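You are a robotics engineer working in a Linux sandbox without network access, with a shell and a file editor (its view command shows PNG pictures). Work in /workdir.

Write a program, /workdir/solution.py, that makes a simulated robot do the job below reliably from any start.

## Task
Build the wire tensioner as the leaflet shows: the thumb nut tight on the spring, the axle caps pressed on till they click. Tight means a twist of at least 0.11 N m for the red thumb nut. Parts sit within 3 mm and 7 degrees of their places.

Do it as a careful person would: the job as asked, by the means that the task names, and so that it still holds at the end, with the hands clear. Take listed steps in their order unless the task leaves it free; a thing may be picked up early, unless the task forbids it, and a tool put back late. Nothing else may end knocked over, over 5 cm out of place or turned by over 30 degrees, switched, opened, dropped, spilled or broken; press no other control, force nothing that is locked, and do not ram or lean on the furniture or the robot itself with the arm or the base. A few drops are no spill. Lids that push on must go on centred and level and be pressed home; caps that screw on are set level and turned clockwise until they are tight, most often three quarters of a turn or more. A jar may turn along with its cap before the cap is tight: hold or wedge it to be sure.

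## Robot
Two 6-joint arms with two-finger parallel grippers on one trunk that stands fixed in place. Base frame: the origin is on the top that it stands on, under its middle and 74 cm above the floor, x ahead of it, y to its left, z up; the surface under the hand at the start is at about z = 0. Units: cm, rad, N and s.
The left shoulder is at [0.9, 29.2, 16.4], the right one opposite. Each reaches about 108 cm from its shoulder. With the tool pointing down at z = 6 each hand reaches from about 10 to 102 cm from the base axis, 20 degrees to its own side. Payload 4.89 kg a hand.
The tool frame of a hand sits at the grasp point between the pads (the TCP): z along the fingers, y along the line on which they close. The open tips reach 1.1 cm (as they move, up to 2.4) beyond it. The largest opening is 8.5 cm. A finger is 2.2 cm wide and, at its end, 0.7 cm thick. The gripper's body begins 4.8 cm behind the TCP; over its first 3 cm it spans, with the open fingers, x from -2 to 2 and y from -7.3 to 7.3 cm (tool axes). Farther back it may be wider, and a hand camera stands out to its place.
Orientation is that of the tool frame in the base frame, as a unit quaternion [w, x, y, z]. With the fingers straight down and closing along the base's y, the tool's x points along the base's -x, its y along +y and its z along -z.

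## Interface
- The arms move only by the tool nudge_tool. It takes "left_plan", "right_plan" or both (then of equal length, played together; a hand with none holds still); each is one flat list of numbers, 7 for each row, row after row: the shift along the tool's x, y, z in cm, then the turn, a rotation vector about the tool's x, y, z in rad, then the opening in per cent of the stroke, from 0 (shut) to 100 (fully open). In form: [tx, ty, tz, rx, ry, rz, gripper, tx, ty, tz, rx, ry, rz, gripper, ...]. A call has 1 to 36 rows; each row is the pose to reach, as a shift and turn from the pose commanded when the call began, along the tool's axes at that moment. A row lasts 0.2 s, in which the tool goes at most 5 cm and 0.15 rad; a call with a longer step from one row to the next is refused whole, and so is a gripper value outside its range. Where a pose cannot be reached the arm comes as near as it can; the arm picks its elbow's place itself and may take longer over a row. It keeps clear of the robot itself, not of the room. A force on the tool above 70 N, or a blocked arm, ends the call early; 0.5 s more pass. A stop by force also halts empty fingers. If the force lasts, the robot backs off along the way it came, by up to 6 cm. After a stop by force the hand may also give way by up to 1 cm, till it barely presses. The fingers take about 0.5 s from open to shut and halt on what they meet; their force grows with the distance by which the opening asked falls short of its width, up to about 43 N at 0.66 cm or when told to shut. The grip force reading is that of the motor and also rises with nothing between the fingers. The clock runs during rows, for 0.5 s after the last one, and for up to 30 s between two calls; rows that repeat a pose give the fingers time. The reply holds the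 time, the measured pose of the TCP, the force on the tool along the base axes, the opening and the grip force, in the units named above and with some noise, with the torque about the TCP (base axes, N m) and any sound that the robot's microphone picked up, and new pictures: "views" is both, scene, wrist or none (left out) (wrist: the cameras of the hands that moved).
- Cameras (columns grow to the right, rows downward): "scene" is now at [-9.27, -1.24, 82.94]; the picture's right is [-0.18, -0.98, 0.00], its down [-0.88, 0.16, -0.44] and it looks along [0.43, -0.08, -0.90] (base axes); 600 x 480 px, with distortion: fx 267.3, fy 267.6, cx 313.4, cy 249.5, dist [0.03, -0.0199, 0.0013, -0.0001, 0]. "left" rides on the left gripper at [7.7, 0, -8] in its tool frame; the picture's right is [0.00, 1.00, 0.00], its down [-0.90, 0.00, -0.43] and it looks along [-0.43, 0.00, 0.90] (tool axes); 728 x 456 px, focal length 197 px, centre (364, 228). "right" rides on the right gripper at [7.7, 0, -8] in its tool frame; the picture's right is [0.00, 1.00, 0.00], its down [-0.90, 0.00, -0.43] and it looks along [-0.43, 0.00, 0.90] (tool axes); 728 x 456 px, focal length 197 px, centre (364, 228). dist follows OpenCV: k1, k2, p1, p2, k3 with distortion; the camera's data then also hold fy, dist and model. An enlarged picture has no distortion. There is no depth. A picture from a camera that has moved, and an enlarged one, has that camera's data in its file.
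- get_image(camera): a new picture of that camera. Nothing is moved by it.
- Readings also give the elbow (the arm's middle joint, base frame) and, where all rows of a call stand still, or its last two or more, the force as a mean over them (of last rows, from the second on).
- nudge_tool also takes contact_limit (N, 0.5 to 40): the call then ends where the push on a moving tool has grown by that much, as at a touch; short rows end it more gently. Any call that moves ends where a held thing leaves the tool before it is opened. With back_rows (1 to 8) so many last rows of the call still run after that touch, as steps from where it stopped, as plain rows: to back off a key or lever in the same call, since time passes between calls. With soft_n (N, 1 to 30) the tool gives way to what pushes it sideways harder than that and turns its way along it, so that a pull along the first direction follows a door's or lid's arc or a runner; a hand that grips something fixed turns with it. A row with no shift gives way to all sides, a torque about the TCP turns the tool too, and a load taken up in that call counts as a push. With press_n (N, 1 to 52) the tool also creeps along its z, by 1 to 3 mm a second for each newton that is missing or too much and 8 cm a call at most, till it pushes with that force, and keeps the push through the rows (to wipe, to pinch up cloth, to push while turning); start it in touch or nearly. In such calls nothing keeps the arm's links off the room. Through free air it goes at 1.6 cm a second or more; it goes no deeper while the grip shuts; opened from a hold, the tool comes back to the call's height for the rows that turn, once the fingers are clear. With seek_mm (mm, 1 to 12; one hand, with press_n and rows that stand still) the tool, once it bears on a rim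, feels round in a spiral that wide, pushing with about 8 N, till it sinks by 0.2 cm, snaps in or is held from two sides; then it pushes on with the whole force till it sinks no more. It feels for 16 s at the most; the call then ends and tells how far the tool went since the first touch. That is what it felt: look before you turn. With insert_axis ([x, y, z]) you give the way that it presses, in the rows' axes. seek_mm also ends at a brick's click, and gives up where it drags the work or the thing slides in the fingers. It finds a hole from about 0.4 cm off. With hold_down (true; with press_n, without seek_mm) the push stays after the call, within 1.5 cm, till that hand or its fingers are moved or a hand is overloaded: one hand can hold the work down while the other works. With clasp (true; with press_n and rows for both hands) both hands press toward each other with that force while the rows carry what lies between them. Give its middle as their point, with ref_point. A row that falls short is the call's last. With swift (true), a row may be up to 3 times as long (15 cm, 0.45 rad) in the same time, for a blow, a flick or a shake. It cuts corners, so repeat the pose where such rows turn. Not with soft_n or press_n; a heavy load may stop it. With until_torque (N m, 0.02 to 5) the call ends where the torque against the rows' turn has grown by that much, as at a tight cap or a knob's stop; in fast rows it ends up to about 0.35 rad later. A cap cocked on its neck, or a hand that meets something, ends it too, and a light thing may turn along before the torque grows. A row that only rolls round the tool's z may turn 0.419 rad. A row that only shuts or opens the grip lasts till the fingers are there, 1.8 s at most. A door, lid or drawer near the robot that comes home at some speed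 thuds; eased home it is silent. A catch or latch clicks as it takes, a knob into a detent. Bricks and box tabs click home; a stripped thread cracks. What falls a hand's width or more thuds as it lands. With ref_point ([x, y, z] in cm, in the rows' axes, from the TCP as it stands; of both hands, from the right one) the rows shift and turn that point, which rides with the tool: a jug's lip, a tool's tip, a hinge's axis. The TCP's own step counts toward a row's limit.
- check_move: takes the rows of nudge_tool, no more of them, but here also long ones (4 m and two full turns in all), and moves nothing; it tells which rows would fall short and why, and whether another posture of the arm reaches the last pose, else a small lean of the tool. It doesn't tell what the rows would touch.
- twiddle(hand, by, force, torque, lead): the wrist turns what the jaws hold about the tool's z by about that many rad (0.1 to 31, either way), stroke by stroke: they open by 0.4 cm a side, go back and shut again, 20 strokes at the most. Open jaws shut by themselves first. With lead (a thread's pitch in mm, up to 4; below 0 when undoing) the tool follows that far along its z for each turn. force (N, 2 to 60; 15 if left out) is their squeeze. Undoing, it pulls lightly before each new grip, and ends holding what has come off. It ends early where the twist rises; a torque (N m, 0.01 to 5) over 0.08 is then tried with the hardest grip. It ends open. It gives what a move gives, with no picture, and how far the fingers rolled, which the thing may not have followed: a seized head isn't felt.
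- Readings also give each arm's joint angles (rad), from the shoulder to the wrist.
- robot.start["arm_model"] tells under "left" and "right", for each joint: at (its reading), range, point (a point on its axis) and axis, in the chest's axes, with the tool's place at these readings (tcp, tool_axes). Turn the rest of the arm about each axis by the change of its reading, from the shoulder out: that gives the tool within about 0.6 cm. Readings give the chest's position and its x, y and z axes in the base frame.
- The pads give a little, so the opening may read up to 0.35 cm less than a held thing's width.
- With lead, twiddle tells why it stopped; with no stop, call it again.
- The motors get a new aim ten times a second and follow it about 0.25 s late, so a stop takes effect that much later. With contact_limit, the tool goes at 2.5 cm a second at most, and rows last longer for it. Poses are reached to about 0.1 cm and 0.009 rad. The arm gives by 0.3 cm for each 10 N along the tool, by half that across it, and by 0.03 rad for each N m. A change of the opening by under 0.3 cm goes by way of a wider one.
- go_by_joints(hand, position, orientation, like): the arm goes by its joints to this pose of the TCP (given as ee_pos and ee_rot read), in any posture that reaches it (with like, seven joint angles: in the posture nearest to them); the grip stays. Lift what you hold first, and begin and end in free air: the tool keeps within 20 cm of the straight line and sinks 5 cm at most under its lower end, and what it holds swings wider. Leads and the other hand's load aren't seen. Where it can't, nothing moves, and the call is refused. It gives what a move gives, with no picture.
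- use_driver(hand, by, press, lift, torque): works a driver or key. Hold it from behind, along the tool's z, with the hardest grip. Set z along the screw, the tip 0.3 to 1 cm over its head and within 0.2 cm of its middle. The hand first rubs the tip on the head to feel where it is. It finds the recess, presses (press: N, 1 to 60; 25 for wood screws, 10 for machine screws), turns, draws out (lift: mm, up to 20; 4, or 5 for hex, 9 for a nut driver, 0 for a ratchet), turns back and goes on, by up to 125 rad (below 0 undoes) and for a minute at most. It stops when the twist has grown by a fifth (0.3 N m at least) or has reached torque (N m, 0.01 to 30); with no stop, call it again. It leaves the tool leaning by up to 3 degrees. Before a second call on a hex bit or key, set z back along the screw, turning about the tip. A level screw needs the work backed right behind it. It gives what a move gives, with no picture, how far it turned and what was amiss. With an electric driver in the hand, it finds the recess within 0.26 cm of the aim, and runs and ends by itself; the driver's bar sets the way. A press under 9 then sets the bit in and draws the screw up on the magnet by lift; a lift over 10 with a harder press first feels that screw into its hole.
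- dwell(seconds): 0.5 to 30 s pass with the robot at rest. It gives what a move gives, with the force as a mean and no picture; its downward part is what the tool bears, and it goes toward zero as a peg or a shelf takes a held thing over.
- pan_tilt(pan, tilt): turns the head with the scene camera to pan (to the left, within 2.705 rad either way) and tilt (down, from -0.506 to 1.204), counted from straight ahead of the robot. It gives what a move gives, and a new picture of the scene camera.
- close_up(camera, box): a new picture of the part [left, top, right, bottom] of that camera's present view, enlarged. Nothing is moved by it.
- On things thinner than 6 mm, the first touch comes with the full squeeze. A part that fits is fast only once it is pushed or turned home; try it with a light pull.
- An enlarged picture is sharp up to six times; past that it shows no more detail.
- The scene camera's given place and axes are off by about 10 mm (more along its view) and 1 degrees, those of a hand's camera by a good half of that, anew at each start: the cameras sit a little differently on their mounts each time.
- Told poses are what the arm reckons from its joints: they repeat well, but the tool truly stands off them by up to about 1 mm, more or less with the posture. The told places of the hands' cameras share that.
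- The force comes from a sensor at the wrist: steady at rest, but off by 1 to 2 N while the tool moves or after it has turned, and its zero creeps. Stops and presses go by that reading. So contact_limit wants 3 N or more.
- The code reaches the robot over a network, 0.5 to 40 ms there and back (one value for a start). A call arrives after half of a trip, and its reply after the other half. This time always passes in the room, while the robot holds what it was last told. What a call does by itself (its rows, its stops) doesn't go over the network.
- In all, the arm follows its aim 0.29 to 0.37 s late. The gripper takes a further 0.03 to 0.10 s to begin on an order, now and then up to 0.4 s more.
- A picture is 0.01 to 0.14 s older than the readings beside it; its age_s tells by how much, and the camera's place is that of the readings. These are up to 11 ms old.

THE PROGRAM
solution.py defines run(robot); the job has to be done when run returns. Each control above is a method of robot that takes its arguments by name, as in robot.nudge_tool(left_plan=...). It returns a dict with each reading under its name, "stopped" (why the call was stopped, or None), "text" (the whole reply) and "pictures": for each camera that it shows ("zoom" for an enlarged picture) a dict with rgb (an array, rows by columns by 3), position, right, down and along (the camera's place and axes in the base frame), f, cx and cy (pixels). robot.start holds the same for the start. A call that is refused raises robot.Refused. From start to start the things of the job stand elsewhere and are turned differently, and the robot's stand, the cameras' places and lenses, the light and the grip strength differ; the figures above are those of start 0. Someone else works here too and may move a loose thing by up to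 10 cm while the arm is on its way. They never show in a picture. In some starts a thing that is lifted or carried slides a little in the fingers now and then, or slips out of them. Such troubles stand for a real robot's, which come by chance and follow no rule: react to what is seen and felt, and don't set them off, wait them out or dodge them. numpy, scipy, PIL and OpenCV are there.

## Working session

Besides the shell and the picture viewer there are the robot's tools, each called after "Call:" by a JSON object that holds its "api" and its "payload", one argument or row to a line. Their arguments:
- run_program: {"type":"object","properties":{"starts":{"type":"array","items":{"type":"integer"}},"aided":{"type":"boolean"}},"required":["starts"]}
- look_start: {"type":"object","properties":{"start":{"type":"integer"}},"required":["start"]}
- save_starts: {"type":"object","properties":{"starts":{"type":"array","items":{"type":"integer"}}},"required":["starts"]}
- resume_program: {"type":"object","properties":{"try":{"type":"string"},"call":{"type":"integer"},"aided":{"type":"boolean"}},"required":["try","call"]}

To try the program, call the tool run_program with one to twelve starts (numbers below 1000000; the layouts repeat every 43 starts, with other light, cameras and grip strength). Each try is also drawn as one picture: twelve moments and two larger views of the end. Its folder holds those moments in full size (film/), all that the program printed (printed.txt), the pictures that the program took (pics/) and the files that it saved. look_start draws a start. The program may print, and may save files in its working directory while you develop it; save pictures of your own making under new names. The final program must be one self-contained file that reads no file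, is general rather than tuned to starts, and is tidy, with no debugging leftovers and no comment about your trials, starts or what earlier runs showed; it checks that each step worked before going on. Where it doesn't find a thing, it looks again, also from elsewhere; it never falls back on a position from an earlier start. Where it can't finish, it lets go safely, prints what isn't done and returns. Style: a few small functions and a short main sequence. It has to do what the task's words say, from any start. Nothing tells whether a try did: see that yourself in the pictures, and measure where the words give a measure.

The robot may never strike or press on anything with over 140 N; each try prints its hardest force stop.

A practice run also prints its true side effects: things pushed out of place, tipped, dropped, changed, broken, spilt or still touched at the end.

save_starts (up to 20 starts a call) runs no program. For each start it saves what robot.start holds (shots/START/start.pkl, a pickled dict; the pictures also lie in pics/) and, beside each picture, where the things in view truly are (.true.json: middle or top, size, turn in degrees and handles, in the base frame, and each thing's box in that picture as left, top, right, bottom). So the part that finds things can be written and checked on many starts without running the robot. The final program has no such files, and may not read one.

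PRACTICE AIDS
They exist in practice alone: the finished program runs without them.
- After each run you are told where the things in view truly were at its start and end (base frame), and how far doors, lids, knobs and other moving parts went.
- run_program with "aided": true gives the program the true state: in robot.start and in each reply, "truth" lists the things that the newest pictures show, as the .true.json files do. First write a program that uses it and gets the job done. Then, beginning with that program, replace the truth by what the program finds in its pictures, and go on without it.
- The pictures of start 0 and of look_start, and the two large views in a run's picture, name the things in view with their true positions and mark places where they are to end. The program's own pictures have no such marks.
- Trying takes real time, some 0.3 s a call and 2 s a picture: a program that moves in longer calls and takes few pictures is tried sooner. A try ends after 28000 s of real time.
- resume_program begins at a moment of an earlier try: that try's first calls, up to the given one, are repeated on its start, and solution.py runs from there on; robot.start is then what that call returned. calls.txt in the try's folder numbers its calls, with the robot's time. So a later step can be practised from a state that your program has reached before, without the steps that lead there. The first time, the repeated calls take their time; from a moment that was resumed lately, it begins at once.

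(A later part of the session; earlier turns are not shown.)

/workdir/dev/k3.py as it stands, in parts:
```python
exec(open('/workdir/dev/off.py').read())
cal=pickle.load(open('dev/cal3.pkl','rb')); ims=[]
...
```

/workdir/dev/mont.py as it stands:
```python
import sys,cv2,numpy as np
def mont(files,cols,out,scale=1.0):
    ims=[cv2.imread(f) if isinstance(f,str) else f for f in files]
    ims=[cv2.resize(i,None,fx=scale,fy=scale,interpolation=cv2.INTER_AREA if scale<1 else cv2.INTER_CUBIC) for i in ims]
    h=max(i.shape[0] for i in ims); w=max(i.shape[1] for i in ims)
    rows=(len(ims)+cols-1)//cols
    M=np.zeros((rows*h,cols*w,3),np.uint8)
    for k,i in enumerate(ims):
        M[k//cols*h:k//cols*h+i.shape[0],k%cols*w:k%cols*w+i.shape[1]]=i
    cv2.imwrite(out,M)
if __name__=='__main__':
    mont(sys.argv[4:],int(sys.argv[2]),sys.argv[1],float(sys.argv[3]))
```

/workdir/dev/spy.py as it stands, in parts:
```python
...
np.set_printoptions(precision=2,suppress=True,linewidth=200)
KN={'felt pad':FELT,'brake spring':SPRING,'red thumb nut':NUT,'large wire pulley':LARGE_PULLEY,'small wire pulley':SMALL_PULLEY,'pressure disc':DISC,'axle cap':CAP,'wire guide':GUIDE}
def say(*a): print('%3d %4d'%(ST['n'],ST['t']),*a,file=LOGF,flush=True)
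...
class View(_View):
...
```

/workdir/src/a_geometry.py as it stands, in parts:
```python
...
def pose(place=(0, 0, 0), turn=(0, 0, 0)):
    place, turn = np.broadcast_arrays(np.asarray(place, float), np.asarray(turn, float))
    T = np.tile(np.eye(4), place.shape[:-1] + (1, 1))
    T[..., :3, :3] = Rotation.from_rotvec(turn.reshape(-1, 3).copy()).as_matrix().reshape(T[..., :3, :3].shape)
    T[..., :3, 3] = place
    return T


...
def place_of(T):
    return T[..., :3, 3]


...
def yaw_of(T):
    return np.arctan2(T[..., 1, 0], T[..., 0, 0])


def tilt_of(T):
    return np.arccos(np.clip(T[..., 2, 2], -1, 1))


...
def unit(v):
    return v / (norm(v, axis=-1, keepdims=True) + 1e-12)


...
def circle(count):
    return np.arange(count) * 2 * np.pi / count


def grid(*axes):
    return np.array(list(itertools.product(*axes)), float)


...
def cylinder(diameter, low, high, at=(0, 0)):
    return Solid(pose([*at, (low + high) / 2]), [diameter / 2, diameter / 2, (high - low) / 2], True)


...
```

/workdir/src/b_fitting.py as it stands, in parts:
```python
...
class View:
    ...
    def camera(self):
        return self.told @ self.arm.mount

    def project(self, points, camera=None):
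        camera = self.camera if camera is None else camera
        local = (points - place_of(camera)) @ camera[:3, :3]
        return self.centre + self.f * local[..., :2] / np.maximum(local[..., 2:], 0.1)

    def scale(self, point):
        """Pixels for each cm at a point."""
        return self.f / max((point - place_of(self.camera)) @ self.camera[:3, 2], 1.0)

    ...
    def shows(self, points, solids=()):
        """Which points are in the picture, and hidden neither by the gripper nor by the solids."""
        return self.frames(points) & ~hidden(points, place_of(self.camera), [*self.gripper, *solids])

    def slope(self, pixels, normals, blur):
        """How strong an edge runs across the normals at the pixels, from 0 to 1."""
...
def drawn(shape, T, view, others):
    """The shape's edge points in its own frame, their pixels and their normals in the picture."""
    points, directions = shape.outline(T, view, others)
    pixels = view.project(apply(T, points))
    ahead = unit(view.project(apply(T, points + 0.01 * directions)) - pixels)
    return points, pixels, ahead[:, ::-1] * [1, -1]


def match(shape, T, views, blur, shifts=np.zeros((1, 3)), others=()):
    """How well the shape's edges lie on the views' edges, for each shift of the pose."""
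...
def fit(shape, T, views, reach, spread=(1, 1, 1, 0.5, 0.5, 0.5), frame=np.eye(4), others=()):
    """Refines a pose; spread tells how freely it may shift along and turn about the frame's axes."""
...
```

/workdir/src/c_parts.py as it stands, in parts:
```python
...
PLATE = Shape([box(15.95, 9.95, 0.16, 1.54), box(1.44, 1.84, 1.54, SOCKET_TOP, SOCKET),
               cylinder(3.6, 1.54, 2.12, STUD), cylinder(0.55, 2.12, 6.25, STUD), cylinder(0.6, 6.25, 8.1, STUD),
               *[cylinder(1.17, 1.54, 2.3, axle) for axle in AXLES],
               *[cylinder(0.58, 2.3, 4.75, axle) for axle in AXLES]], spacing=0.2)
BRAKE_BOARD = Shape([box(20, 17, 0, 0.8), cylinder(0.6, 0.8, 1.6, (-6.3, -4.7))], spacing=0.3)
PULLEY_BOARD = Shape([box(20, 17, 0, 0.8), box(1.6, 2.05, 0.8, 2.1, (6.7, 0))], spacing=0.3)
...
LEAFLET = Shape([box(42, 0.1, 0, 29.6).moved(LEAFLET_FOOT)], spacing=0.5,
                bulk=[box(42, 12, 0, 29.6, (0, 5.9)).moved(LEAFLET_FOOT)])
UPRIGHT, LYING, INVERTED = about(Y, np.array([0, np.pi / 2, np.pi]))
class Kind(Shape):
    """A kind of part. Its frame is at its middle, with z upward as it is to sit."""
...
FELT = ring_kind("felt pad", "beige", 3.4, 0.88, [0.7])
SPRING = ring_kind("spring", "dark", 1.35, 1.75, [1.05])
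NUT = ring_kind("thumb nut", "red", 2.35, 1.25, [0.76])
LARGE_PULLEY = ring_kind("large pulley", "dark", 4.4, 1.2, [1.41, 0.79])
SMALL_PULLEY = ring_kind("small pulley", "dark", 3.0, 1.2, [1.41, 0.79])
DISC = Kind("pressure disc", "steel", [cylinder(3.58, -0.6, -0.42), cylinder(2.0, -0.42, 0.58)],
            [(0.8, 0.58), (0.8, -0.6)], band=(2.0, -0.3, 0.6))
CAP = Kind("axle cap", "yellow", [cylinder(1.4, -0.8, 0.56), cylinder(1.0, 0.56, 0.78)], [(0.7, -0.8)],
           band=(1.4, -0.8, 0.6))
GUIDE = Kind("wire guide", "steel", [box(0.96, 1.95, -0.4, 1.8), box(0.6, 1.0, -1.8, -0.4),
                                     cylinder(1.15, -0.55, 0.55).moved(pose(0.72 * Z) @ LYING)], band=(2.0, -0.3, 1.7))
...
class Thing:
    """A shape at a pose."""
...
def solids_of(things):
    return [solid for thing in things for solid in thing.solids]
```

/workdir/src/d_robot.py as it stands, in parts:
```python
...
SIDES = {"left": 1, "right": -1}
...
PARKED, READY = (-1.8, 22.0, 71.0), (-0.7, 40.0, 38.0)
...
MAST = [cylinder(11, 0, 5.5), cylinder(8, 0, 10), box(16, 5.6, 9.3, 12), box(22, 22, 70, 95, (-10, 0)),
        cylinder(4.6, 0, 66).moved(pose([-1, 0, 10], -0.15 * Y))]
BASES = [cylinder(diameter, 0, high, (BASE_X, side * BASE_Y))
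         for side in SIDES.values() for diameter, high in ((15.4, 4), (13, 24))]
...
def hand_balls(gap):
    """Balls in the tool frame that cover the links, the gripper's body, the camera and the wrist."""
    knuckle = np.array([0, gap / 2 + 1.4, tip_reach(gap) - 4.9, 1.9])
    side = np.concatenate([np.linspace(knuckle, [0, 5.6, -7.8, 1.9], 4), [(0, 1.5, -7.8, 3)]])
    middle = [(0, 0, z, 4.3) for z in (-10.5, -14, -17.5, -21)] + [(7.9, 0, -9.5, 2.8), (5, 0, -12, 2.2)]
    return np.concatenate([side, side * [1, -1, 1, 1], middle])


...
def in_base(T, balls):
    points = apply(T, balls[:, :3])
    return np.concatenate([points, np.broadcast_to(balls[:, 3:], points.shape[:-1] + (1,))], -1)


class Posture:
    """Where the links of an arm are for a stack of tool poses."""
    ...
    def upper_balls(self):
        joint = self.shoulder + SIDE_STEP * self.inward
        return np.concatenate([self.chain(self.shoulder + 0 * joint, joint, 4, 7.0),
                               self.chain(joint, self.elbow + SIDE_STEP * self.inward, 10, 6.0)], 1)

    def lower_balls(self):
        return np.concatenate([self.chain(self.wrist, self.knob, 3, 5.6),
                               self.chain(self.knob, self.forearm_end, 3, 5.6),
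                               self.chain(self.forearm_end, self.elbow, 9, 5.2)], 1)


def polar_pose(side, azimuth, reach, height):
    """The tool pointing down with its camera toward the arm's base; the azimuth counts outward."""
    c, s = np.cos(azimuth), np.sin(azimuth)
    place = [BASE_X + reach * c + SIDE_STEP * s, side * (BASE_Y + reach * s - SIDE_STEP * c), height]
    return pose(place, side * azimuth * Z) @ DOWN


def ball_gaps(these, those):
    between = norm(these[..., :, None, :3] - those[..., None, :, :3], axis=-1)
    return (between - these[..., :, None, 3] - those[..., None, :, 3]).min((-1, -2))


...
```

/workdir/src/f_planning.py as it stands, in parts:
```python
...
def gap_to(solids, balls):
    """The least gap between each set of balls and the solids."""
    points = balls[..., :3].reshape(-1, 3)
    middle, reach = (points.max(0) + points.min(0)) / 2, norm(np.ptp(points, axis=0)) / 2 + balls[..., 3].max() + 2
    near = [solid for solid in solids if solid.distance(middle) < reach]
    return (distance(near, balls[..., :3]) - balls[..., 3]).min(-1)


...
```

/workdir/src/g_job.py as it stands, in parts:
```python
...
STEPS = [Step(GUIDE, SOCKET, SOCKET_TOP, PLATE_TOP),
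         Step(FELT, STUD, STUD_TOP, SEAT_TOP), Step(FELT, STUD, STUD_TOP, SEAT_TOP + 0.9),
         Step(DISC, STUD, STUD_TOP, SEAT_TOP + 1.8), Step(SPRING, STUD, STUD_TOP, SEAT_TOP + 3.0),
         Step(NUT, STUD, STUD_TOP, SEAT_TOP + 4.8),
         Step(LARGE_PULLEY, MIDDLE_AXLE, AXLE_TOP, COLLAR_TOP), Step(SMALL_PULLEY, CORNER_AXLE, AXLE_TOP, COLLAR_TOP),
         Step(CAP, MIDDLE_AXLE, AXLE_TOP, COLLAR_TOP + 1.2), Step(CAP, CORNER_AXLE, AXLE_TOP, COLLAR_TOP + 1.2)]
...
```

```bash
cd /workdir && cat runs/009_start5/log.txt | cut -c1-260 | head -n 42; ls runs/009_start5 runs/009_start5/film; ls runs/009_start5/pics | head -5; ls runs/009_start5/pics | wc -l; du -sh runs; df -h . | tail -1
```

```text
  8   24 use left
 29   54 calibrate left True [26.64 -1.42  0.63] [27.01 -1.    0.  ] -1.566 [0.24 0.26 0.79]
 33   62 furniture [([26.9, 20.5], -90, 0.54), ([27.5, -23.3], -88, 0.53), ([50.7, 0.3], -88, 0.67)]
 45   70   renew #0 survey 4.9s axle cap 0.62 [ 32.7 -30.6   1.6] tilt 0 err [ 0.08 -0.02  0.  ] true tilt 0 | axle cap 0.61 [34.8 -5.9  0.8] tilt 0 err [-0.12  0.02  0.  ] true tilt 0 | felt pad 0.57 [11.9  2.   0.4] tilt 0 err [-0.17 -0.01 -0.06] true tilt 0
 45   70    no route to [27.96  5.98 38.  ]
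 50   91 use right
 71  120 calibrate right True [27.5  -0.62 -0.46] [27.01 -1.09  0.  ] -1.573 [-0.31 -0.02 -0.51]
 75  128 furniture [([27.0, 20.5], -90, 0.56), ([27.3, -23.5], -88, 0.57), ([50.6, -0.1], -88, 0.69)]
 87  136   renew #1 survey 6.1s felt pad 0.69 [41.  27.1  0.4] tilt 0 err [-0.03 -0.02 -0.06] true tilt 0 | thumb nut 0.68 [40.4 37.3  0.6] tilt 0 err [ 0.01 -0.03 -0.07] true tilt 0 | felt pad 0.64 [12.   2.   0.4] tilt 0 err [-0.1  -0.03 -0.06] true tilt 0 |
 87  136 ===== wire guide real 183
 95  155   renew #2 inspect 1.3s axle cap 0.59 [ 32.6 -30.7   1.6] tilt 179 err [ 0.   -0.1  -0.02] true tilt 0 | wire guide 0.38 [ 29.3 -32.5   2.6] tilt 0 err [ 0.01 -0.12  0.  ] true tilt 0
102  165   pick 2.0 (array([-0.  ,  0.  ,  2.19]), 'pitch 0', 'lean 0', 'gap', 2.0)
106  172   held [-0.08  0.    0.02] [-0.   -0.01  0.  ] 0.41 pic 33
108  174     nudge_t ['contact_limit'] row 6 (right hand): touch [24.58, 5.53, 6.75]
109  177     nudge_t ['press_n', 'seek_mm'] row 6 (right hand): it sank and bears again, or is held from two sides the right tool went since the first touch: [0.01, 0.06, -1.17] [24.64, 5.62, 5.57]
112  180   foot 0.0 pic 34
112  180 ===== felt pad real 234
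119  189   renew #3 inspect 0.3s felt pad 0.71 [41.  27.   0.4] tilt 0 err [-0.01 -0.08 -0.06] true tilt 0
126  199   pick 3.4 (array([0. , 0. , 2.1]), 'pitch 0', 'lean 0', 'gap', 3.4)
129  202   held [-0.02 -0.01  0.02] [ 0. -0.  0.] 0.41 pic 38
131  210     nudge_t ['contact_limit'] row 29 (right hand): touch [28.48, 1.95, 4.74]
134  214   foot -0.05 pic 39
134  214 ===== felt pad real 274
138  216    check: right hand would fall short: row 16, 17, 18, 19, 20 (row 16: joint 6 at its end (1 is at the shoulder); short by 0.1 cm and 1.379 rad; another posture of the arm reaches the last pose)
139  216    check: right hand would fall short: row 16, 17, 18, 19, 20 (row 16: joint 6 at its end (1 is at the shoulder); short by 0.2 cm and 1.379 rad; another posture of the arm reaches the last pose)
140  216    check: right hand would fall short: row 16, 17, 18, 19, 20 (row 16: joint 6 at its end (1 is at the shoulder); short by 0.1 cm and 1.379 rad; another posture of the arm reaches the last pose)
140  216    no route to [12.15  1.91  7.72]
141  216    check: right hand would fall short: row 17, 18, 19, 20, 21, 22 (row 17: joint 6 at its end (1 is at the shoulder); short by 0.1 cm and 1.257 rad; another posture of the arm reaches the last pose)
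142  216    check: right hand would fall short: row 17, 18, 19, 20, 21, 22 (row 17: joint 6 at its end (1 is at the shoulder); short by 0.2 cm and 1.239 rad; another posture of the arm reaches the last pose)
143  216    check: right hand would fall short: row 17, 18, 19, 20, 21, 22 (row 17: joint 6 at its end (1 is at the shoulder); short by 0.1 cm and 1.257 rad; another posture of the arm reaches the last pose)
143  216    no route to [12.16  1.97  7.72]
144  216    check: right hand would fall short: row 15, 16, 17, 18, 19, 20, 21, 22 (row 15: joint 6 at its end (1 is at the shoulder); short by 0.0 cm and 1.466 rad; another posture of the arm reaches the last pose)
145  216    check: right hand would fall short: row 15, 16, 17, 18, 19, 20, 21, 22 (row 15: joint 6 at its end (1 is at the shoulder); short by 0.0 cm and 1.466 rad; another posture of the arm reaches the last pose)
146  216    check: right hand would fall short: row 15, 16, 17, 18, 19, 20, 21, 22 (row 15: joint 6 at its end (1 is at the shoulder); short by 0.1 cm and 1.466 rad; another posture of the arm reaches the last pose)
146  216    no route to [10.15  1.21 10.44]
147  216    check: right hand would fall short: row 16, 17, 18, 19, 20, 21 (row 16: joint 6 at its end (1 is at the shoulder); short by 0.2 cm and 1.344 rad; another posture of the arm reaches the last pose)
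148  216    check: right hand would fall short: row 16, 17, 18, 19, 20, 21 (row 16: joint 6 at its end (1 is at the shoulder); short by 0.2 cm and 1.326 rad; another posture of the arm reaches the last pose)
149  216    check: right hand would fall short: row 16, 17, 18, 19, 20, 21 (row 16: joint 6 at its end (1 is at the shoulder); short by 0.2 cm and 1.344 rad; another posture of the arm reaches the last pose)
149  216    no route to [10.    1.97 10.44]
150  216    check: right hand would fall short: row 15, 16, 17, 18, 19, 20, 21, 22, 23 (row 15: joint 6 at its end (1 is at the shoulder); short by 0.0 cm and 1.466 rad; another posture of the arm reaches the last pose)
151  216    check: right hand would fall short: row 15, 16, 17, 18, 19, 20, 21, 22, 23 (row 15: joint 6 at its end (1 is at the shoulder); short by 0.0 cm and 1.466 rad; another posture of the arm reaches the last pose)
152  216    check: right hand would fall short: row 15, 16, 17, 18, 19, 20, 21, 22, 23 (row 15: joint 6 at its end (1 is at the shoulder); short by 0.1 cm and 1.466 rad; another posture of the arm reaches the last pose)
runs/009_start5:
calls.txt
film
film.png
log.pkl
log.txt
pics
printed.txt
solution.py

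runs/009_start5/film:
00_0s.png
01_37s.png
02_61s.png
03_91s.png
04_126s.png
05_162s.png
06_193s.png
07_243s.png
08_300s.png
09_469s.png
10_562s.png
11_676s.png
000_left.json
000_left.png
000_right.json
000_right.png
000_scene.json
192
746M	runs
/dev/vda        252G  2.2G   79G   3% /
```

```bash
cd /workdir && cat > dev/off.py <<'E'
import os
os.environ['OMP_NUM_THREADS']=os.environ['OPENBLAS_NUM_THREADS']='1'
import pickle,sys,glob,time
sys.path.insert(0,'/workdir/dev')
for f in sorted(glob.glob('/workdir/src/*.py')): exec(compile(open(f).read(),f,'exec'))
from mont import mont
cv2.setNumThreads(1)
np.set_printoptions(precision=3,suppress=True,linewidth=170)
class FakeArm:
    def __init__(s,name): s.name=name; s.mount=np.eye(4); s.gap=8.5; s.side=SIDES[name]; s.held=None; s.opening=8.5
    def read(s,w): return s.gap
class Run:
    """new log format: r=Run('009_start5'); v=r.view(n); r.EV"""
    def __init__(s,name): s.L,s.EV=pickle.load(open('/workdir/runs/%s/log.pkl'%name,'rb'))
    def view(s,n,arm=None):
        p=s.L[n]; a=arm or FakeArm(p['hand']); a.gap=p['gap']; a.table=p['table']
        if arm is None: a.mount=p['mount']
        a.plate=p['bench'] and p['bench']['plate']
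        v=View(dict(p,rgb=cv2.imdecode(p['rgb'],1)),a); v.tag=p['tag']; v.truth=p['truth']; v.pic=p; return v
def fixtures_of(b): return [Thing(PLATE,b['plate'])]+[Thing([BRAKE_BOARD,PULLEY_BOARD,LEAFLET][k],T) for k,T in b['furn']]
def fitted_of(b): return [Thing(s.kind,s.pose(b['plate'],s.seat)) for s in STEPS[:b['done']]]
def load(path):
    L,T=pickle.load(open(path,'rb')); arms={n:FakeArm(n) for n in SIDES}; V=[]
    for p in L:
        a=arms[p['hand']]; a.gap=p['gap']; v=View(p,a); v.tag=p.get('tag'); v.truth=p.get('truth'); v.pic=p; V.append(v)
    return V,T,arms
def overlay(v,items,crop=None,size=300,up=1,others=(),text=None):
    im=cv2.cvtColor(v.rgb.astype(np.uint8),cv2.COLOR_RGB2BGR)
    if crop is not None:
        c=v.project(np.array(crop[0],float)); r=crop[1]*v.scale(np.array(crop[0],float)); up=size/(2*r); o=c-r
        im=cv2.warpAffine(im,np.array([[up,0,-o[0]*up],[0,up,-o[1]*up]]),(size,size),flags=cv2.INTER_CUBIC)
    else:
        o=np.zeros(2); im=cv2.warpAffine(im,np.array([[up,0,0],[0,up,0]],float),(int(728*up),int(456*up)),flags=cv2.INTER_CUBIC)
    for sh,T in items:
        for q in (drawn(sh,T,v,others)[1]-o)*up: cv2.circle(im,(int(q[0]*16),int(q[1]*16)),12,(255,0,255),-1,cv2.LINE_AA,4)
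    if text: cv2.putText(im,text,(3,14),0,0.45,(0,0,0),3); cv2.putText(im,text,(3,14),0,0.45,(255,255,255),1)
    return im
def tile(ims,cols,path='/tmp/o.png'):
    h=max(i.shape[0] for i in ims); w=max(i.shape[1] for i in ims); out=np.zeros((h*((len(ims)+cols-1)//cols),w*cols,3),np.uint8)
    for n,i in enumerate(ims): out[n//cols*h:n//cols*h+i.shape[0],n%cols*w:n%cols*w+i.shape[1]]=i
    cv2.imwrite(path,out)
def ray(v,u,w): return v.camera[:3,:3]@np.array([*(np.array([u,w])-v.centre)/v.f,1])
def tri(obs):
    M=np.zeros((3,3));b=np.zeros(3)
    for v,u,w in obs:
        d=unit(ray(v,u,w)); P=np.eye(3)-np.outer(d,d); M+=P;b+=P@place_of(v.camera)
    return np.linalg.solve(M,b)
KN={'felt pad':FELT,'brake spring':SPRING,'red thumb nut':NUT,'large wire pulley':LARGE_PULLEY,'small wire pulley':SMALL_PULLEY,'pressure disc':DISC,'axle cap':CAP,'wire guide':GUIDE}
def judge(found,T,quiet=False):
    out=[]
    for f in found:
        c=[t for t in T if KN.get(t['name']) is f.shape and norm(f.place-t['centre'])<2]
        if c: t=c[0]; out.append('  ok  %-14s %.2f err %s tilt %d/%d %s'%(f.shape.name,f.score,(f.place-t['centre']).round(2),np.degrees(tilt_of(f.T)),t['tilt'],'' if f.shape.is_round else 'yaw %d/%d'%(np.degrees(yaw_of(f.T)),t['yaw'])))
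        else: out.append('  FALSE %-12s %.2f at %s tilt %d'%(f.shape.name,f.score,f.place.round(1),np.degrees(tilt_of(f.T))))
    return out
E
cat > dev/v1.py <<'E'
from off import *
ims=[]
for name,ns in (('009_start3',[34,39,44,49,54,62,67,72,77,82]),('009_start5',[45,50,55,63,68,73,78,83])):
    r=Run(name)
    for n in ns:
        v=r.view(n); b=v.pic['bench']; s=STEPS[b['done']]; T=s.pose(b['plate'],s.seat)
        ims.append(overlay(v,[(s.kind,T)],(place_of(T),2.6),size=250,others=solids_of(fixtures_of(b)+fitted_of(b)),text='%s %d'%(name[-1],n)))
tile(ims,5)
print([ (t['name'],t['centre']) for t in v.truth])
E
cd dev && python3 v1.py
```

```text
[('felt pad', [28.4, 1.9, 2.6]), ('felt pad', [28.3, 1.9, 3.5]), ('pressure disc', [28.4, 1.9, 4.6]), ('brake spring', [28.4, 1.8, 6.1]), ('large wire pulley', [25.2, -3.3, 3.0]), ('small wire pulley', [29.1, -6.6, 3.0]), ('wire guide', [24.6, 5.5, 3.4]), ('red thumb nut', [28.4, 1.9, 7.6]), ('axle cap', [29.1, -6.7, 4.5]), ('axle cap', [25.2, -3.3, 4.5]), ('tensioner plate', [27.0, -1.1, 4.1]), ('pulley board', [27.4, -23.3, 1.1]), ('tensioner leaflet', [50.7, 0.1, 13.3]), ('brake board', [27.0, 20.5, 0.8])]
```

View /tmp/o.png

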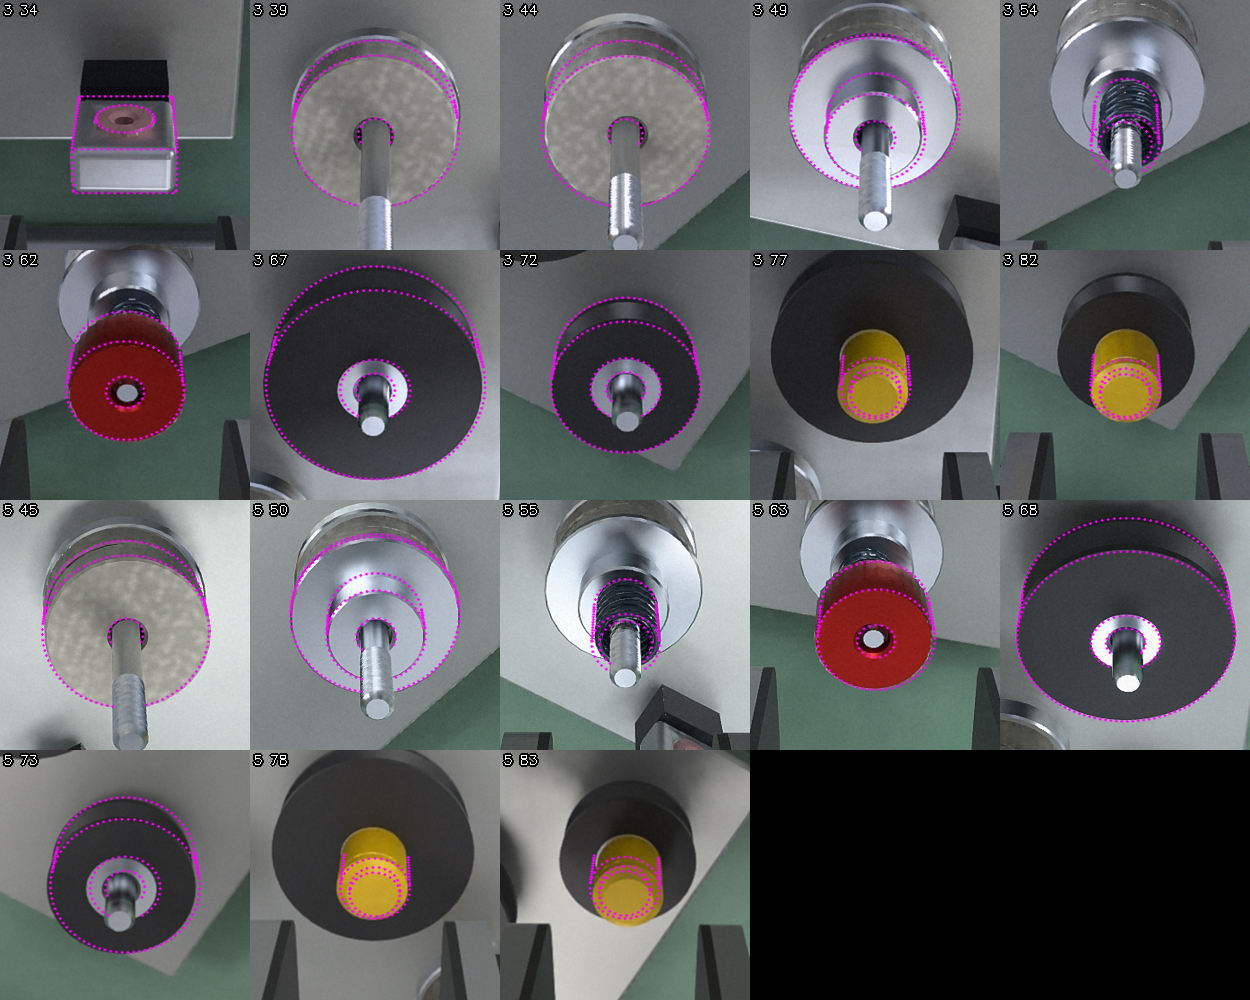

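```bash
cd /workdir && cat dev/lst.py && python3 - <<'E'
import json,glob,numpy as np
for s in range(20):
    seen={}
    for f in sorted(glob.glob(f'/workdir/shots/{s}/**/*.true.json',recursive=True)):
        d=json.load(open(f)); d=d if isinstance(d,list) else d.get('things',d)
        for t in d: seen[(t['name'],tuple(t['centre']))]=t
    out=[]
    for (n,c),t in seen.items():
        sh={'felt pad':'F','brake spring':'S','red thumb nut':'N','large wire pulley':'LP','small wire pulley':'SP','pressure disc':'D','axle cap':'C','wire guide':'G','tensioner plate':'PL'}.get(n)
        if sh: out.append('%s(%d,%d%s)'%(sh,c[0],c[1],'' if t['tilt']<3 else ' t%d'%t['tilt']))
        elif n not in('pulley board','brake board','tensioner leaflet'): out.append('??'+n)
    print(s,len(out),' '.join(sorted(out)))
E
```

```text
import json,glob,pickle,sys
for s in range(int(sys.argv[1]),int(sys.argv[2])):
    seen={}
    for c in('scene','left','right'):
        for t in json.load(open(f'shots/{s}/pics/000_{c}.true.json'))['things']:
            seen[(t['name'],tuple(t['centre']))]=t
    st=pickle.load(open(f'shots/{s}/start.pkl','rb'))
    print('---',s,st['left_ee_pos'],st['right_ee_pos'],st.get('head pan, tilt'),st['chest position'],st['pictures']['scene']['position'])
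    for k,t in sorted(seen.items()):
        if 'tin' in t['name'][-3:]: continue
        print('   %-18s'%t['name'],t['centre'],t['size'],t['yaw'],t['tilt'],t['foot_top_z'],{k:v for k,v in t.items() if k not in('name','centre','size','yaw','tilt','foot_top_z','box')} or '')
0 11 ??flux tin ??grease tin D(48,27) F(14,30 t15) F(25,31) G(27,-21) LP(16,-27 t16) N(16,4) PL(27,-1) S(38,2) SP(21,-16)
1 11 ??flux tin ??grease tin C(28,-30) D(25,12) F(-4,16) F(20,27) G(20,-18) LP(24,-40) N(0,-8) S(19,12) SP(10,-25)
2 13 ??flux tin ??grease tin ??varnish tin C(12,-4) C(14,-9) D(26,15) F(26,27) F(38,28) G(31,-29) LP(22,-16) N(7,7) S(11,19) SP(37,-27 t23)
3 12 ??flux tin ??grease tin C(36,-19) C(37,-5) D(18,-5) F(12,30) F(24,12) G(40,-31) LP(16,1) N(36,18 t30) S(31,35) SP(35,-15)
4 11 C(24,-42) C(32,-41) D(9,6) F(0,21) F(11,-1) G(18,-31) LP(30,-16 t17) N(31,16) PL(22,-6) S(24,7) SP(7,-11)
5 12 ??flux tin ??grease tin C(32,-30) C(34,-5) D(34,11) F(12,2) F(41,27) G(29,-32) LP(21,-18) N(40,37) PL(27,-1) SP(10,-23)
6 13 ??flux tin ??grease tin C(10,0) C(43,-29) D(15,13) F(18,21 t25) F(29,34) G(24,-23) LP(34,-21) N(46,34) PL(27,9) S(16,31) SP(36,12)
7 13 ??flux tin ??grease tin C(23,-11 t90) C(48,-27) D(10,-8) F(14,29) F(38,29) G(10,-17) LP(29,-38) N(32,29) PL(27,-1) S(15,16) SP(34,-13)
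8 12 ??grease tin ??varnish tin C(17,-5) C(29,-35) D(27,21) F(12,19) F(34,35) G(36,0) LP(35,-14 t21) N(18,11) S(28,33) SP(20,-32)
9 12 ??grease tin ??varnish tin C(11,-8) C(31,-32) D(18,32) F(14,0) F(37,31) G(36,-8) LP(18,-32 t21) N(19,26) S(35,2) SP(24,-35 t32)
10 8 ??flux tin ??grease tin ??varnish tin D(27,30) F(11,17) LP(24,-27 t21) N(37,36) SP(5,-17)
11 13 ??flux tin ??grease tin ??varnish tin C(25,-29) C(36,-13) D(13,15) F(26,35 t25) F(35,24) G(34,-30 t90) LP(23,-22) N(37,9) S(17,3) SP(2,-15)
12 13 ??grease tin ??varnish tin C(32,-24) C(34,-29) D(15,22) F(17,0) F(21,37) G(30,-14) LP(41,-28) N(46,25) PL(27,-1) S(35,0) SP(9,-14)
13 11 ??flux tin ??grease tin ??varnish tin C(28,-34) F(20,14) F(38,28) G(31,-1) LP(31,-40) N(11,-9) S(12,6) SP(20,-26)
14 12 ??varnish tin C(12,-28) C(18,9) D(5,29) F(23,25) F(42,41) G(38,-9) LP(31,-17) N(23,46) PL(27,9) S(12,15) SP(24,-2)
15 11 ??flux tin ??grease tin C(34,-24) D(9,23) F(13,7) F(21,35 t25) LP(16,-24 t13) N(15,33) PL(27,4) S(43,32) SP(16,1)
16 10 ??grease tin ??varnish tin C(30,-12) F(10,17) F(9,24) G(16,-26) LP(10,4) N(19,19 t30) PL(27,9) SP(19,-9 t24)
17 13 ??grease tin ??varnish tin C(21,-4) C(9,6) D(19,20 t26) F(25,25) F(43,41) G(25,-25) LP(34,-9 t20) N(17,3) PL(27,9) S(38,10) SP(32,-22 t25)
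18 13 ??flux tin ??grease tin ??varnish tin C(26,-43) C(36,-32) D(23,32) F(41,23) F(9,7) G(35,-9) LP(25,-20) N(10,-2) S(46,19) SP(9,-10)
19 11 ??flux tin ??grease tin C(21,-25) C(25,-32 t90) D(25,18) F(12,6) F(26,25) G(27,-20) LP(13,-8) N(12,22) SP(32,-19)
```

```bash
cd /workdir/dev && cat > v2.py <<'E'
from off import *
r=Run('009_start5')
print([(p['n'],p['tag'].split('/')[-1]) for p in r.L[83:]])
tile([overlay(r.view(n),[],up=0.85) for n in (89,90,91,92)],2)
a=FakeArm('left')
T=polar_pose(1,*READY)[None]
p=Posture(1,T); print(p.possible,p.elbow,p.roll)
parked=Posture(-1, polar_pose(-1, *PARKED)[None])
hand, upper = in_base(T, hand_balls(8.5)), p.upper_balls()
moving = np.concatenate([hand, p.lower_balls()], 1)
print(gap_to(MAST,moving),gap_to(MAST,upper),gap_to(BASES,moving),ball_gaps(hand,upper),ball_gaps(moving, np.concatenate([parked.upper_balls(), parked.lower_balls()], 1)))
print(parked.elbow,parked.wrist,polar_pose(-1,*PARKED))
E
python3 v2.py
```

```text
[(83, 'foot_height'), (84, 'seek_part'), (85, 'survey'), (86, 'survey'), (87, 'survey'), (88, 'survey'), (89, 'survey'), (90, 'survey'), (91, 'inspect'), (92, 'inspect')]
[False] [[-0.859 47.777 57.943]] [0.]
[15.277] [92.] [28.833] [29.14] [40.52]
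[[  6.591 -44.532  58.82 ]] [[-12.048 -23.62   95.2  ]] [[  0.227  -0.974  -0.    -12.048]
 [ -0.974  -0.227   0.    -23.62 ]
 [ -0.      0.     -1.     71.   ]
 [  0.      0.      0.      1.   ]]
```

View /tmp/o.png

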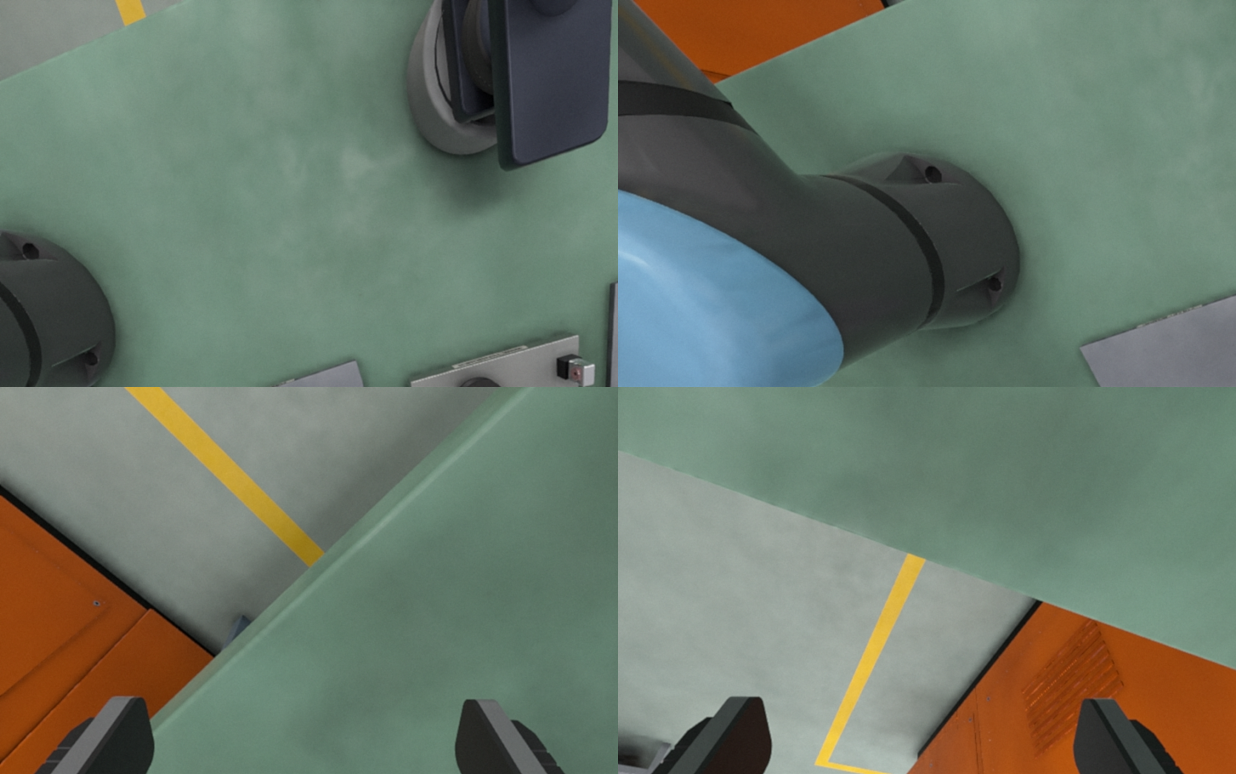

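```bash
cd /workdir && python3 - <<'E'
import json,glob,numpy as np
P=[];L=[];B=[]
for s in range(20):
    seen={}
    for f in sorted(glob.glob(f'/workdir/shots/{s}/pics/*.true.json')):
        for t in json.load(open(f))['things']: seen[(t['name'],tuple(t['centre']))]=t
    for (n,c),t in seen.items():
        if n.endswith('tin'): P.append(c+tuple(t['size']))
        if 'leaflet' in n: L.append(c[:2]+(t['yaw'],))
print(np.min(P,0),np.max(P,0)); print(sorted(set((int(p[0]),int(p[1])) for p in P))); print(np.min(L,0),np.max(L,0))
E
cd dev && cat > v3.py <<'E'
from off import *
ims=[]
for name in ('006_start7','007_start7'):
    V,T,arms=load('/workdir/runs/%s/log.pkl'%name)
    for n,v in enumerate(V):
        c=np.array([23.3,-11.5,0.7])
        tt=[t for t in (v.truth or []) if t['name']=='axle cap' and t['tilt']>60]
        if tt and v.scale(np.array(tt[0]['centre']))>22 and v.shows(np.array([tt[0]['centre']]))[0]: ims.append(overlay(v,[],(tt[0]['centre'],3),size=250,text='%s %d %d'%(name,n,v.scale(np.array(tt[0]['centre']))))); t=tt[0]
print(t,len(ims))
for name in ('009_start3','009_start5'):
    r=Run(name)
    for p in r.L:
        if p['tag'].split('/')[-1] in('inspect','pick_up') and p['bench']['done']>=8 and len(ims)<20:
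            v=r.view(p['n']); tt=[t for t in v.truth if t['name']=='axle cap' and t['centre'][2]<2 and v.shows(np.array([t['centre']]))[0]]
            if tt: ims.append(overlay(v,[],(tt[0]['centre'],2),size=250,text='%s %d'%(name,p['n'])))
tile(ims[:20],5)
E
python3 v3.py
```

```text
[ 49.  -64.    1.8   5.6   5.6   3.5] [66. 62.  6. 10. 10. 12.]
[(49, -59), (54, -64), (54, -54), (56, -51), (59, -64), (59, -59), (59, -54), (59, -49), (59, 47), (59, 57), (61, -56), (61, -46), (64, 47), (64, 52), (64, 57), (64, 62), (66, -56), (66, -51), (66, -46), (66, -41)]
[ 43.5  -6.6 -97. ] [ 53.8   9.9 -80. ]Traceback (most recent call last):
  File "/workdir/dev/v3.py", line 7, in <module>
    tt=[t for t in (v.truth or []) if t['name']=='axle cap' and t['tilt']>60]
                                      ~^^^^^^^^
TypeError: string indices must be integers, not 'str'
```

View /tmp/o.png

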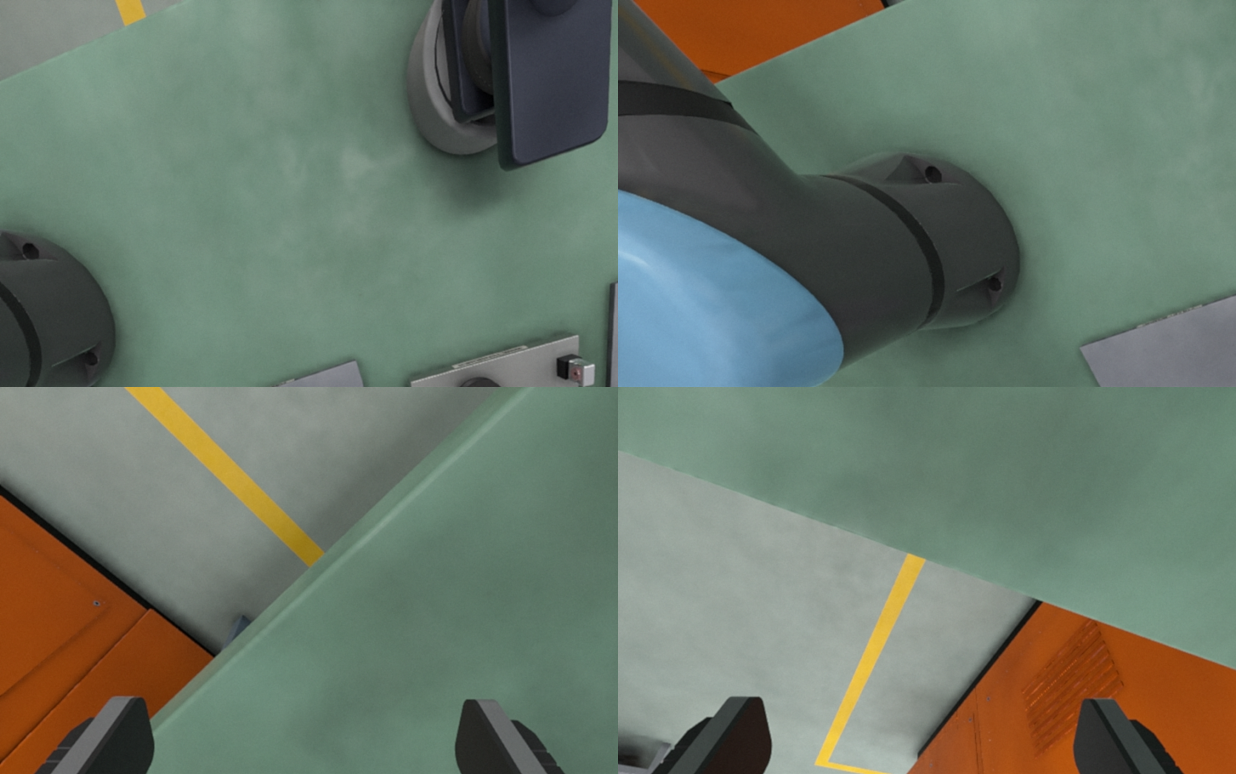

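```bash
cd /workdir/dev && cat > v3.py <<'E'
from off import *
ims=[]
for name in ('006_start7','007_start7'):
    try: V,T,arms=load('/workdir/runs/%s/log.pkl'%name)
    except Exception as e: print(name,e); continue
    print(name,len(V),type(T))
    tt=[t for t in T if t['name']=='axle cap' and t['tilt']>60][:1]
    print(tt)
    for n,v in enumerate(V):
        if tt and v.scale(np.array(tt[0]['centre']))>22 and v.shows(np.array([tt[0]['centre']]))[0]: ims.append(overlay(v,[],(tt[0]['centre'],3),size=250,text='%s %d %d'%(name,n,v.scale(np.array(tt[0]['centre'])))))
print(len(ims)); ims=ims[-9:]
for name in ('009_start3','009_start5'):
    r=Run(name)
    for p in r.L:
        if p['tag'].split('/')[-1] in('inspect','pick_up') and p['bench']['done']>=8 and len(ims)<15:
            v=r.view(p['n']); tt=[t for t in v.truth if t['name']=='axle cap' and t['centre'][2]<2 and v.shows(np.array([t['centre']]))[0]]
            if tt: ims.append(overlay(v,[],(tt[0]['centre'],2),size=250,text='%s %d'%(name,p['n'])))
tile(ims[:15],5)
E
python3 v3.py
```

```text
006_start7 48 <class 'list'>
[{'name': 'axle cap', 'centre': [23.4, -11.5, 0.7], 'size': [1.4, 1.4, 1.6], 'yaw': 2.0, 'tilt': 90, 'foot_top_z': [-0.3, 1.7]}]
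007_start7 [Errno 2] No such file or directory: '/workdir/runs/007_start7/log.pkl'
10
```

View /tmp/o.png

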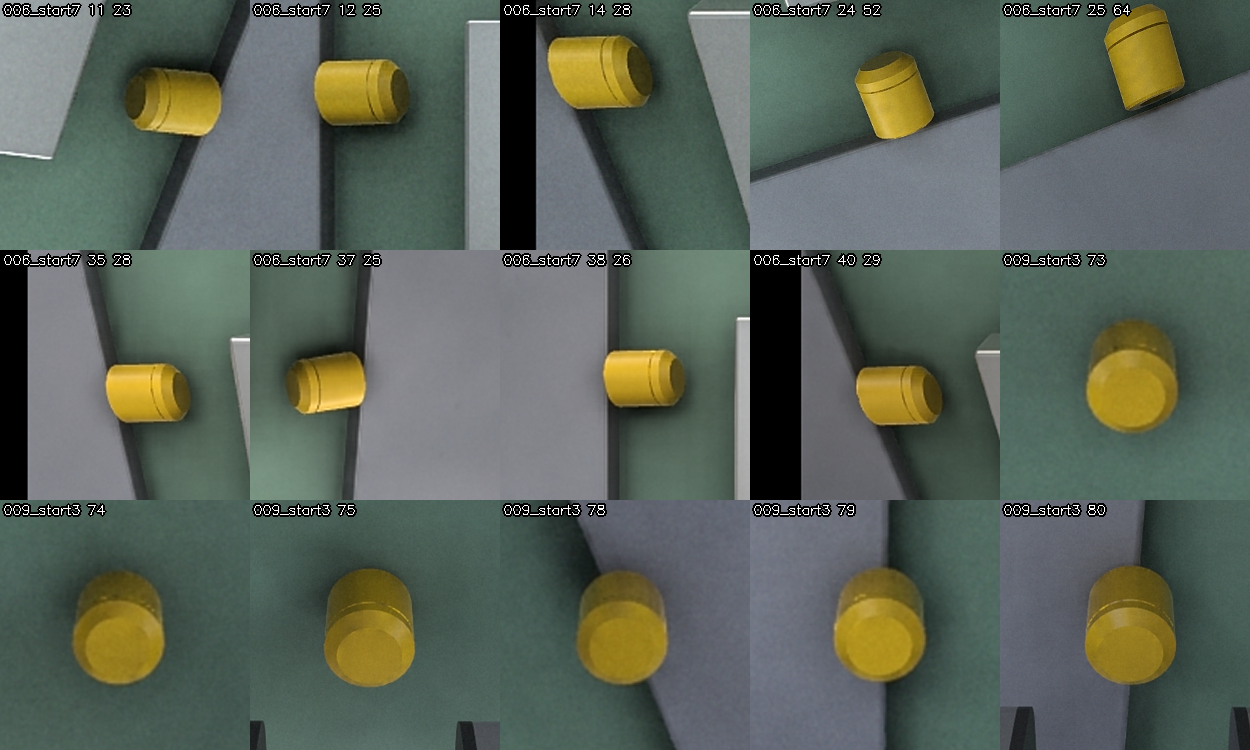

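```bash
cd /workdir/dev && cat > v4.py <<'E'
from off import *
def cap(g,top=0.74,extra=()): return Kind("axle cap","yellow",[cylinder(1.4,-0.8,0.56),cylinder(1.0,top,0.78)],[(0.7,-0.8)]+([(1.41,x) for x in g]),band=(1.4,-0.8,0.6))
cases=[]
V,T,arms=load('/workdir/runs/006_start7/log.pkl')
cal=pickle.load(open('cal3.pkl','rb'))
for ns in ([24],[25],[11],[12],[35],[37]):
    cases.append(('lying%d'%ns[0],[V[n] for n in ns],pose([23.4,-11.5,0.7],np.radians(92)*Z)@LYING))
for name,sets in (('009_start3',[[73,74],[78,79]]),('009_start5',[[74,75],[79,80],[30,31]])):
    r=Run(name)
    for ns in sets:
        vs=[r.view(n) for n in ns]; tt=[t for t in vs[0].truth if t['name']=='axle cap' and t['centre'][2]<2 and vs[0].shows(np.array([t['centre']]))[0] and vs[1].shows(np.array([t['centre']]))[0]]
        cases.append((name[-1]+str(ns),vs,pose(tt[0]['centre'])))
for label,K in (('old',CAP),('nogroove',cap([])),('g.25',cap([.25])),('g.28',cap([.28])),('g.31',cap([.31])),('g.34',cap([.34])),('g2',cap([.27,.33]))):
    out=[]
    for nm,vs,T in cases:
        sc=[]
        for F in (UPRIGHT,INVERTED):
            sh=grid(*[np.linspace(-1.2,1.2,25)]*2,[0]); T1=T@F; T1=pose(sh[match(K,T1,vs,0.1,sh).argmax()])@T1
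            T1=fit(K,T1,vs,0.3,(0.5,0.5,0.2,0.1,0.1,0.1)); sc.append(match(K,T1,vs,0.04)[0])
        out.append('%.2f/%.2f'%tuple(sc))
    print('%-9s'%label,' '.join(out))
E
python3 v4.py; ls /workdir/pics | head -30
```

```text
old       0.47/0.46 0.52/0.52 0.48/0.48 0.45/0.46 0.42/0.49 0.40/0.43 0.62/0.62 0.61/0.62 0.62/0.62 0.61/0.61 0.62/0.61
nogroove  0.50/0.49 0.53/0.53 0.54/0.50 0.50/0.50 0.47/0.52 0.41/0.45 0.63/0.62 0.63/0.62 0.64/0.62 0.62/0.61 0.64/0.61
g.25      0.48/0.44 0.52/0.48 0.51/0.47 0.48/0.47 0.45/0.48 0.38/0.42 0.62/0.62 0.62/0.62 0.64/0.61 0.62/0.62 0.64/0.60
g.28      0.49/0.44 0.53/0.46 0.50/0.47 0.47/0.47 0.46/0.48 0.39/0.42 0.62/0.63 0.62/0.63 0.64/0.61 0.62/0.62 0.64/0.61
g.31      0.47/0.44 0.53/0.48 0.49/0.47 0.47/0.47 0.44/0.49 0.39/0.42 0.63/0.63 0.63/0.63 0.64/0.62 0.63/0.63 0.64/0.61
g.34      0.49/0.44 0.51/0.44 0.50/0.47 0.49/0.47 0.44/0.49 0.38/0.42 0.63/0.63 0.63/0.63 0.64/0.62 0.63/0.63 0.64/0.62
g2        0.48/0.41 0.52/0.40 0.48/0.44 0.47/0.44 0.43/0.46 0.36/0.40 0.62/0.64 0.62/0.64 0.64/0.62 0.63/0.64 0.64/0.61
```

```bash
cd /workdir/dev && cat >> v4.py <<'E'
print()
def evidence(K,T,vs,blur,base):
    tot=0
    for v in vs:
        pts,pix,nor=drawn(K,T,v,())
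        tot+=(v.slope(pix[None],nor,blur*v.scale(place_of(T)))-base).sum()
    return tot/len(vs)
ims=[]
for label,K in (('nogroove',cap([],0.775)),('g.28',cap([.28],.775)),('g.33',cap([.33],.775)),('g2',cap([.27,.33],.775))):
  for blur,base in ((0.04,0.1),(0.02,0.1),(0.02,0.2)):
    out=[]
    for nm,vs,T in cases:
        sc=[]
        for F in (UPRIGHT,INVERTED):
            sh=grid(*[np.linspace(-1.2,1.2,25)]*2,[0]); T1=T@F; T1=pose(sh[match(K,T1,vs,0.1,sh).argmax()])@T1
            T1=fit(K,T1,vs,0.3,(0.5,0.5,0.2,0.1,0.1,0.1)); sc.append(evidence(K,T1,vs,blur,base))
            if label=='g.33' and base==0.2: ims.append(overlay(vs[0],[(K,T1)],(place_of(T1),1.4),size=200))
        out.append('%3d/%3d'%tuple(sc))
    print('%-9s'%label,blur,base,' '.join(out))
tile(ims,6)
E
python3 v4.py | tail -12
```

```text
nogroove  0.04 0.1  47/ 50  61/ 46  53/ 53  48/ 49  37/ 53  35/ 46  73/ 52  73/ 52  75/ 52  71/ 51  73/ 51
nogroove  0.02 0.1  37/ 39  52/ 35  51/ 49  46/ 45  34/ 49  32/ 41  64/ 46  64/ 46  66/ 45  61/ 45  69/ 47
nogroove  0.02 0.2  26/ 26  39/ 25  40/ 37  35/ 32  23/ 37  22/ 28  51/ 37  51/ 37  53/ 36  48/ 35  56/ 38
g.28      0.04 0.1  56/ 52  71/ 47  57/ 56  53/ 51  40/ 56  37/ 48  82/ 63  82/ 63  85/ 61  82/ 62  84/ 60
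g.28      0.02 0.1  50/ 39  62/ 36  56/ 52  52/ 47  36/ 52  34/ 44  71/ 54  71/ 55  75/ 52  69/ 54  78/ 55
g.28      0.02 0.2  38/ 24  47/ 23  43/ 38  39/ 32  24/ 38  21/ 29  56/ 43  56/ 43  60/ 41  54/ 43  63/ 44
g.33      0.04 0.1  52/ 51  68/ 49  56/ 56  54/ 51  42/ 57  40/ 48  83/ 63  83/ 63  85/ 62  82/ 63  84/ 61
g.33      0.02 0.1  46/ 39  62/ 40  55/ 52  52/ 47  39/ 52  37/ 45  71/ 55  72/ 56  74/ 53  70/ 54  78/ 56
g.33      0.02 0.2  33/ 25  47/ 27  42/ 38  39/ 32  26/ 38  25/ 30  56/ 44  57/ 44  59/ 42  55/ 43  63/ 45
g2        0.04 0.1  63/ 53  78/ 48  61/ 59  59/ 52  46/ 60  41/ 57  92/ 74  92/ 74  96/ 72  93/ 74  94/ 71
g2        0.02 0.1  59/ 39  70/ 37  60/ 55  58/ 47  42/ 56  39/ 52  78/ 64  79/ 64  83/ 60  78/ 63  87/ 64
g2        0.02 0.2  44/ 23  53/ 22  45/ 39  43/ 30  27/ 40  24/ 36  61/ 50  62/ 50  66/ 47  62/ 50  70/ 51
```

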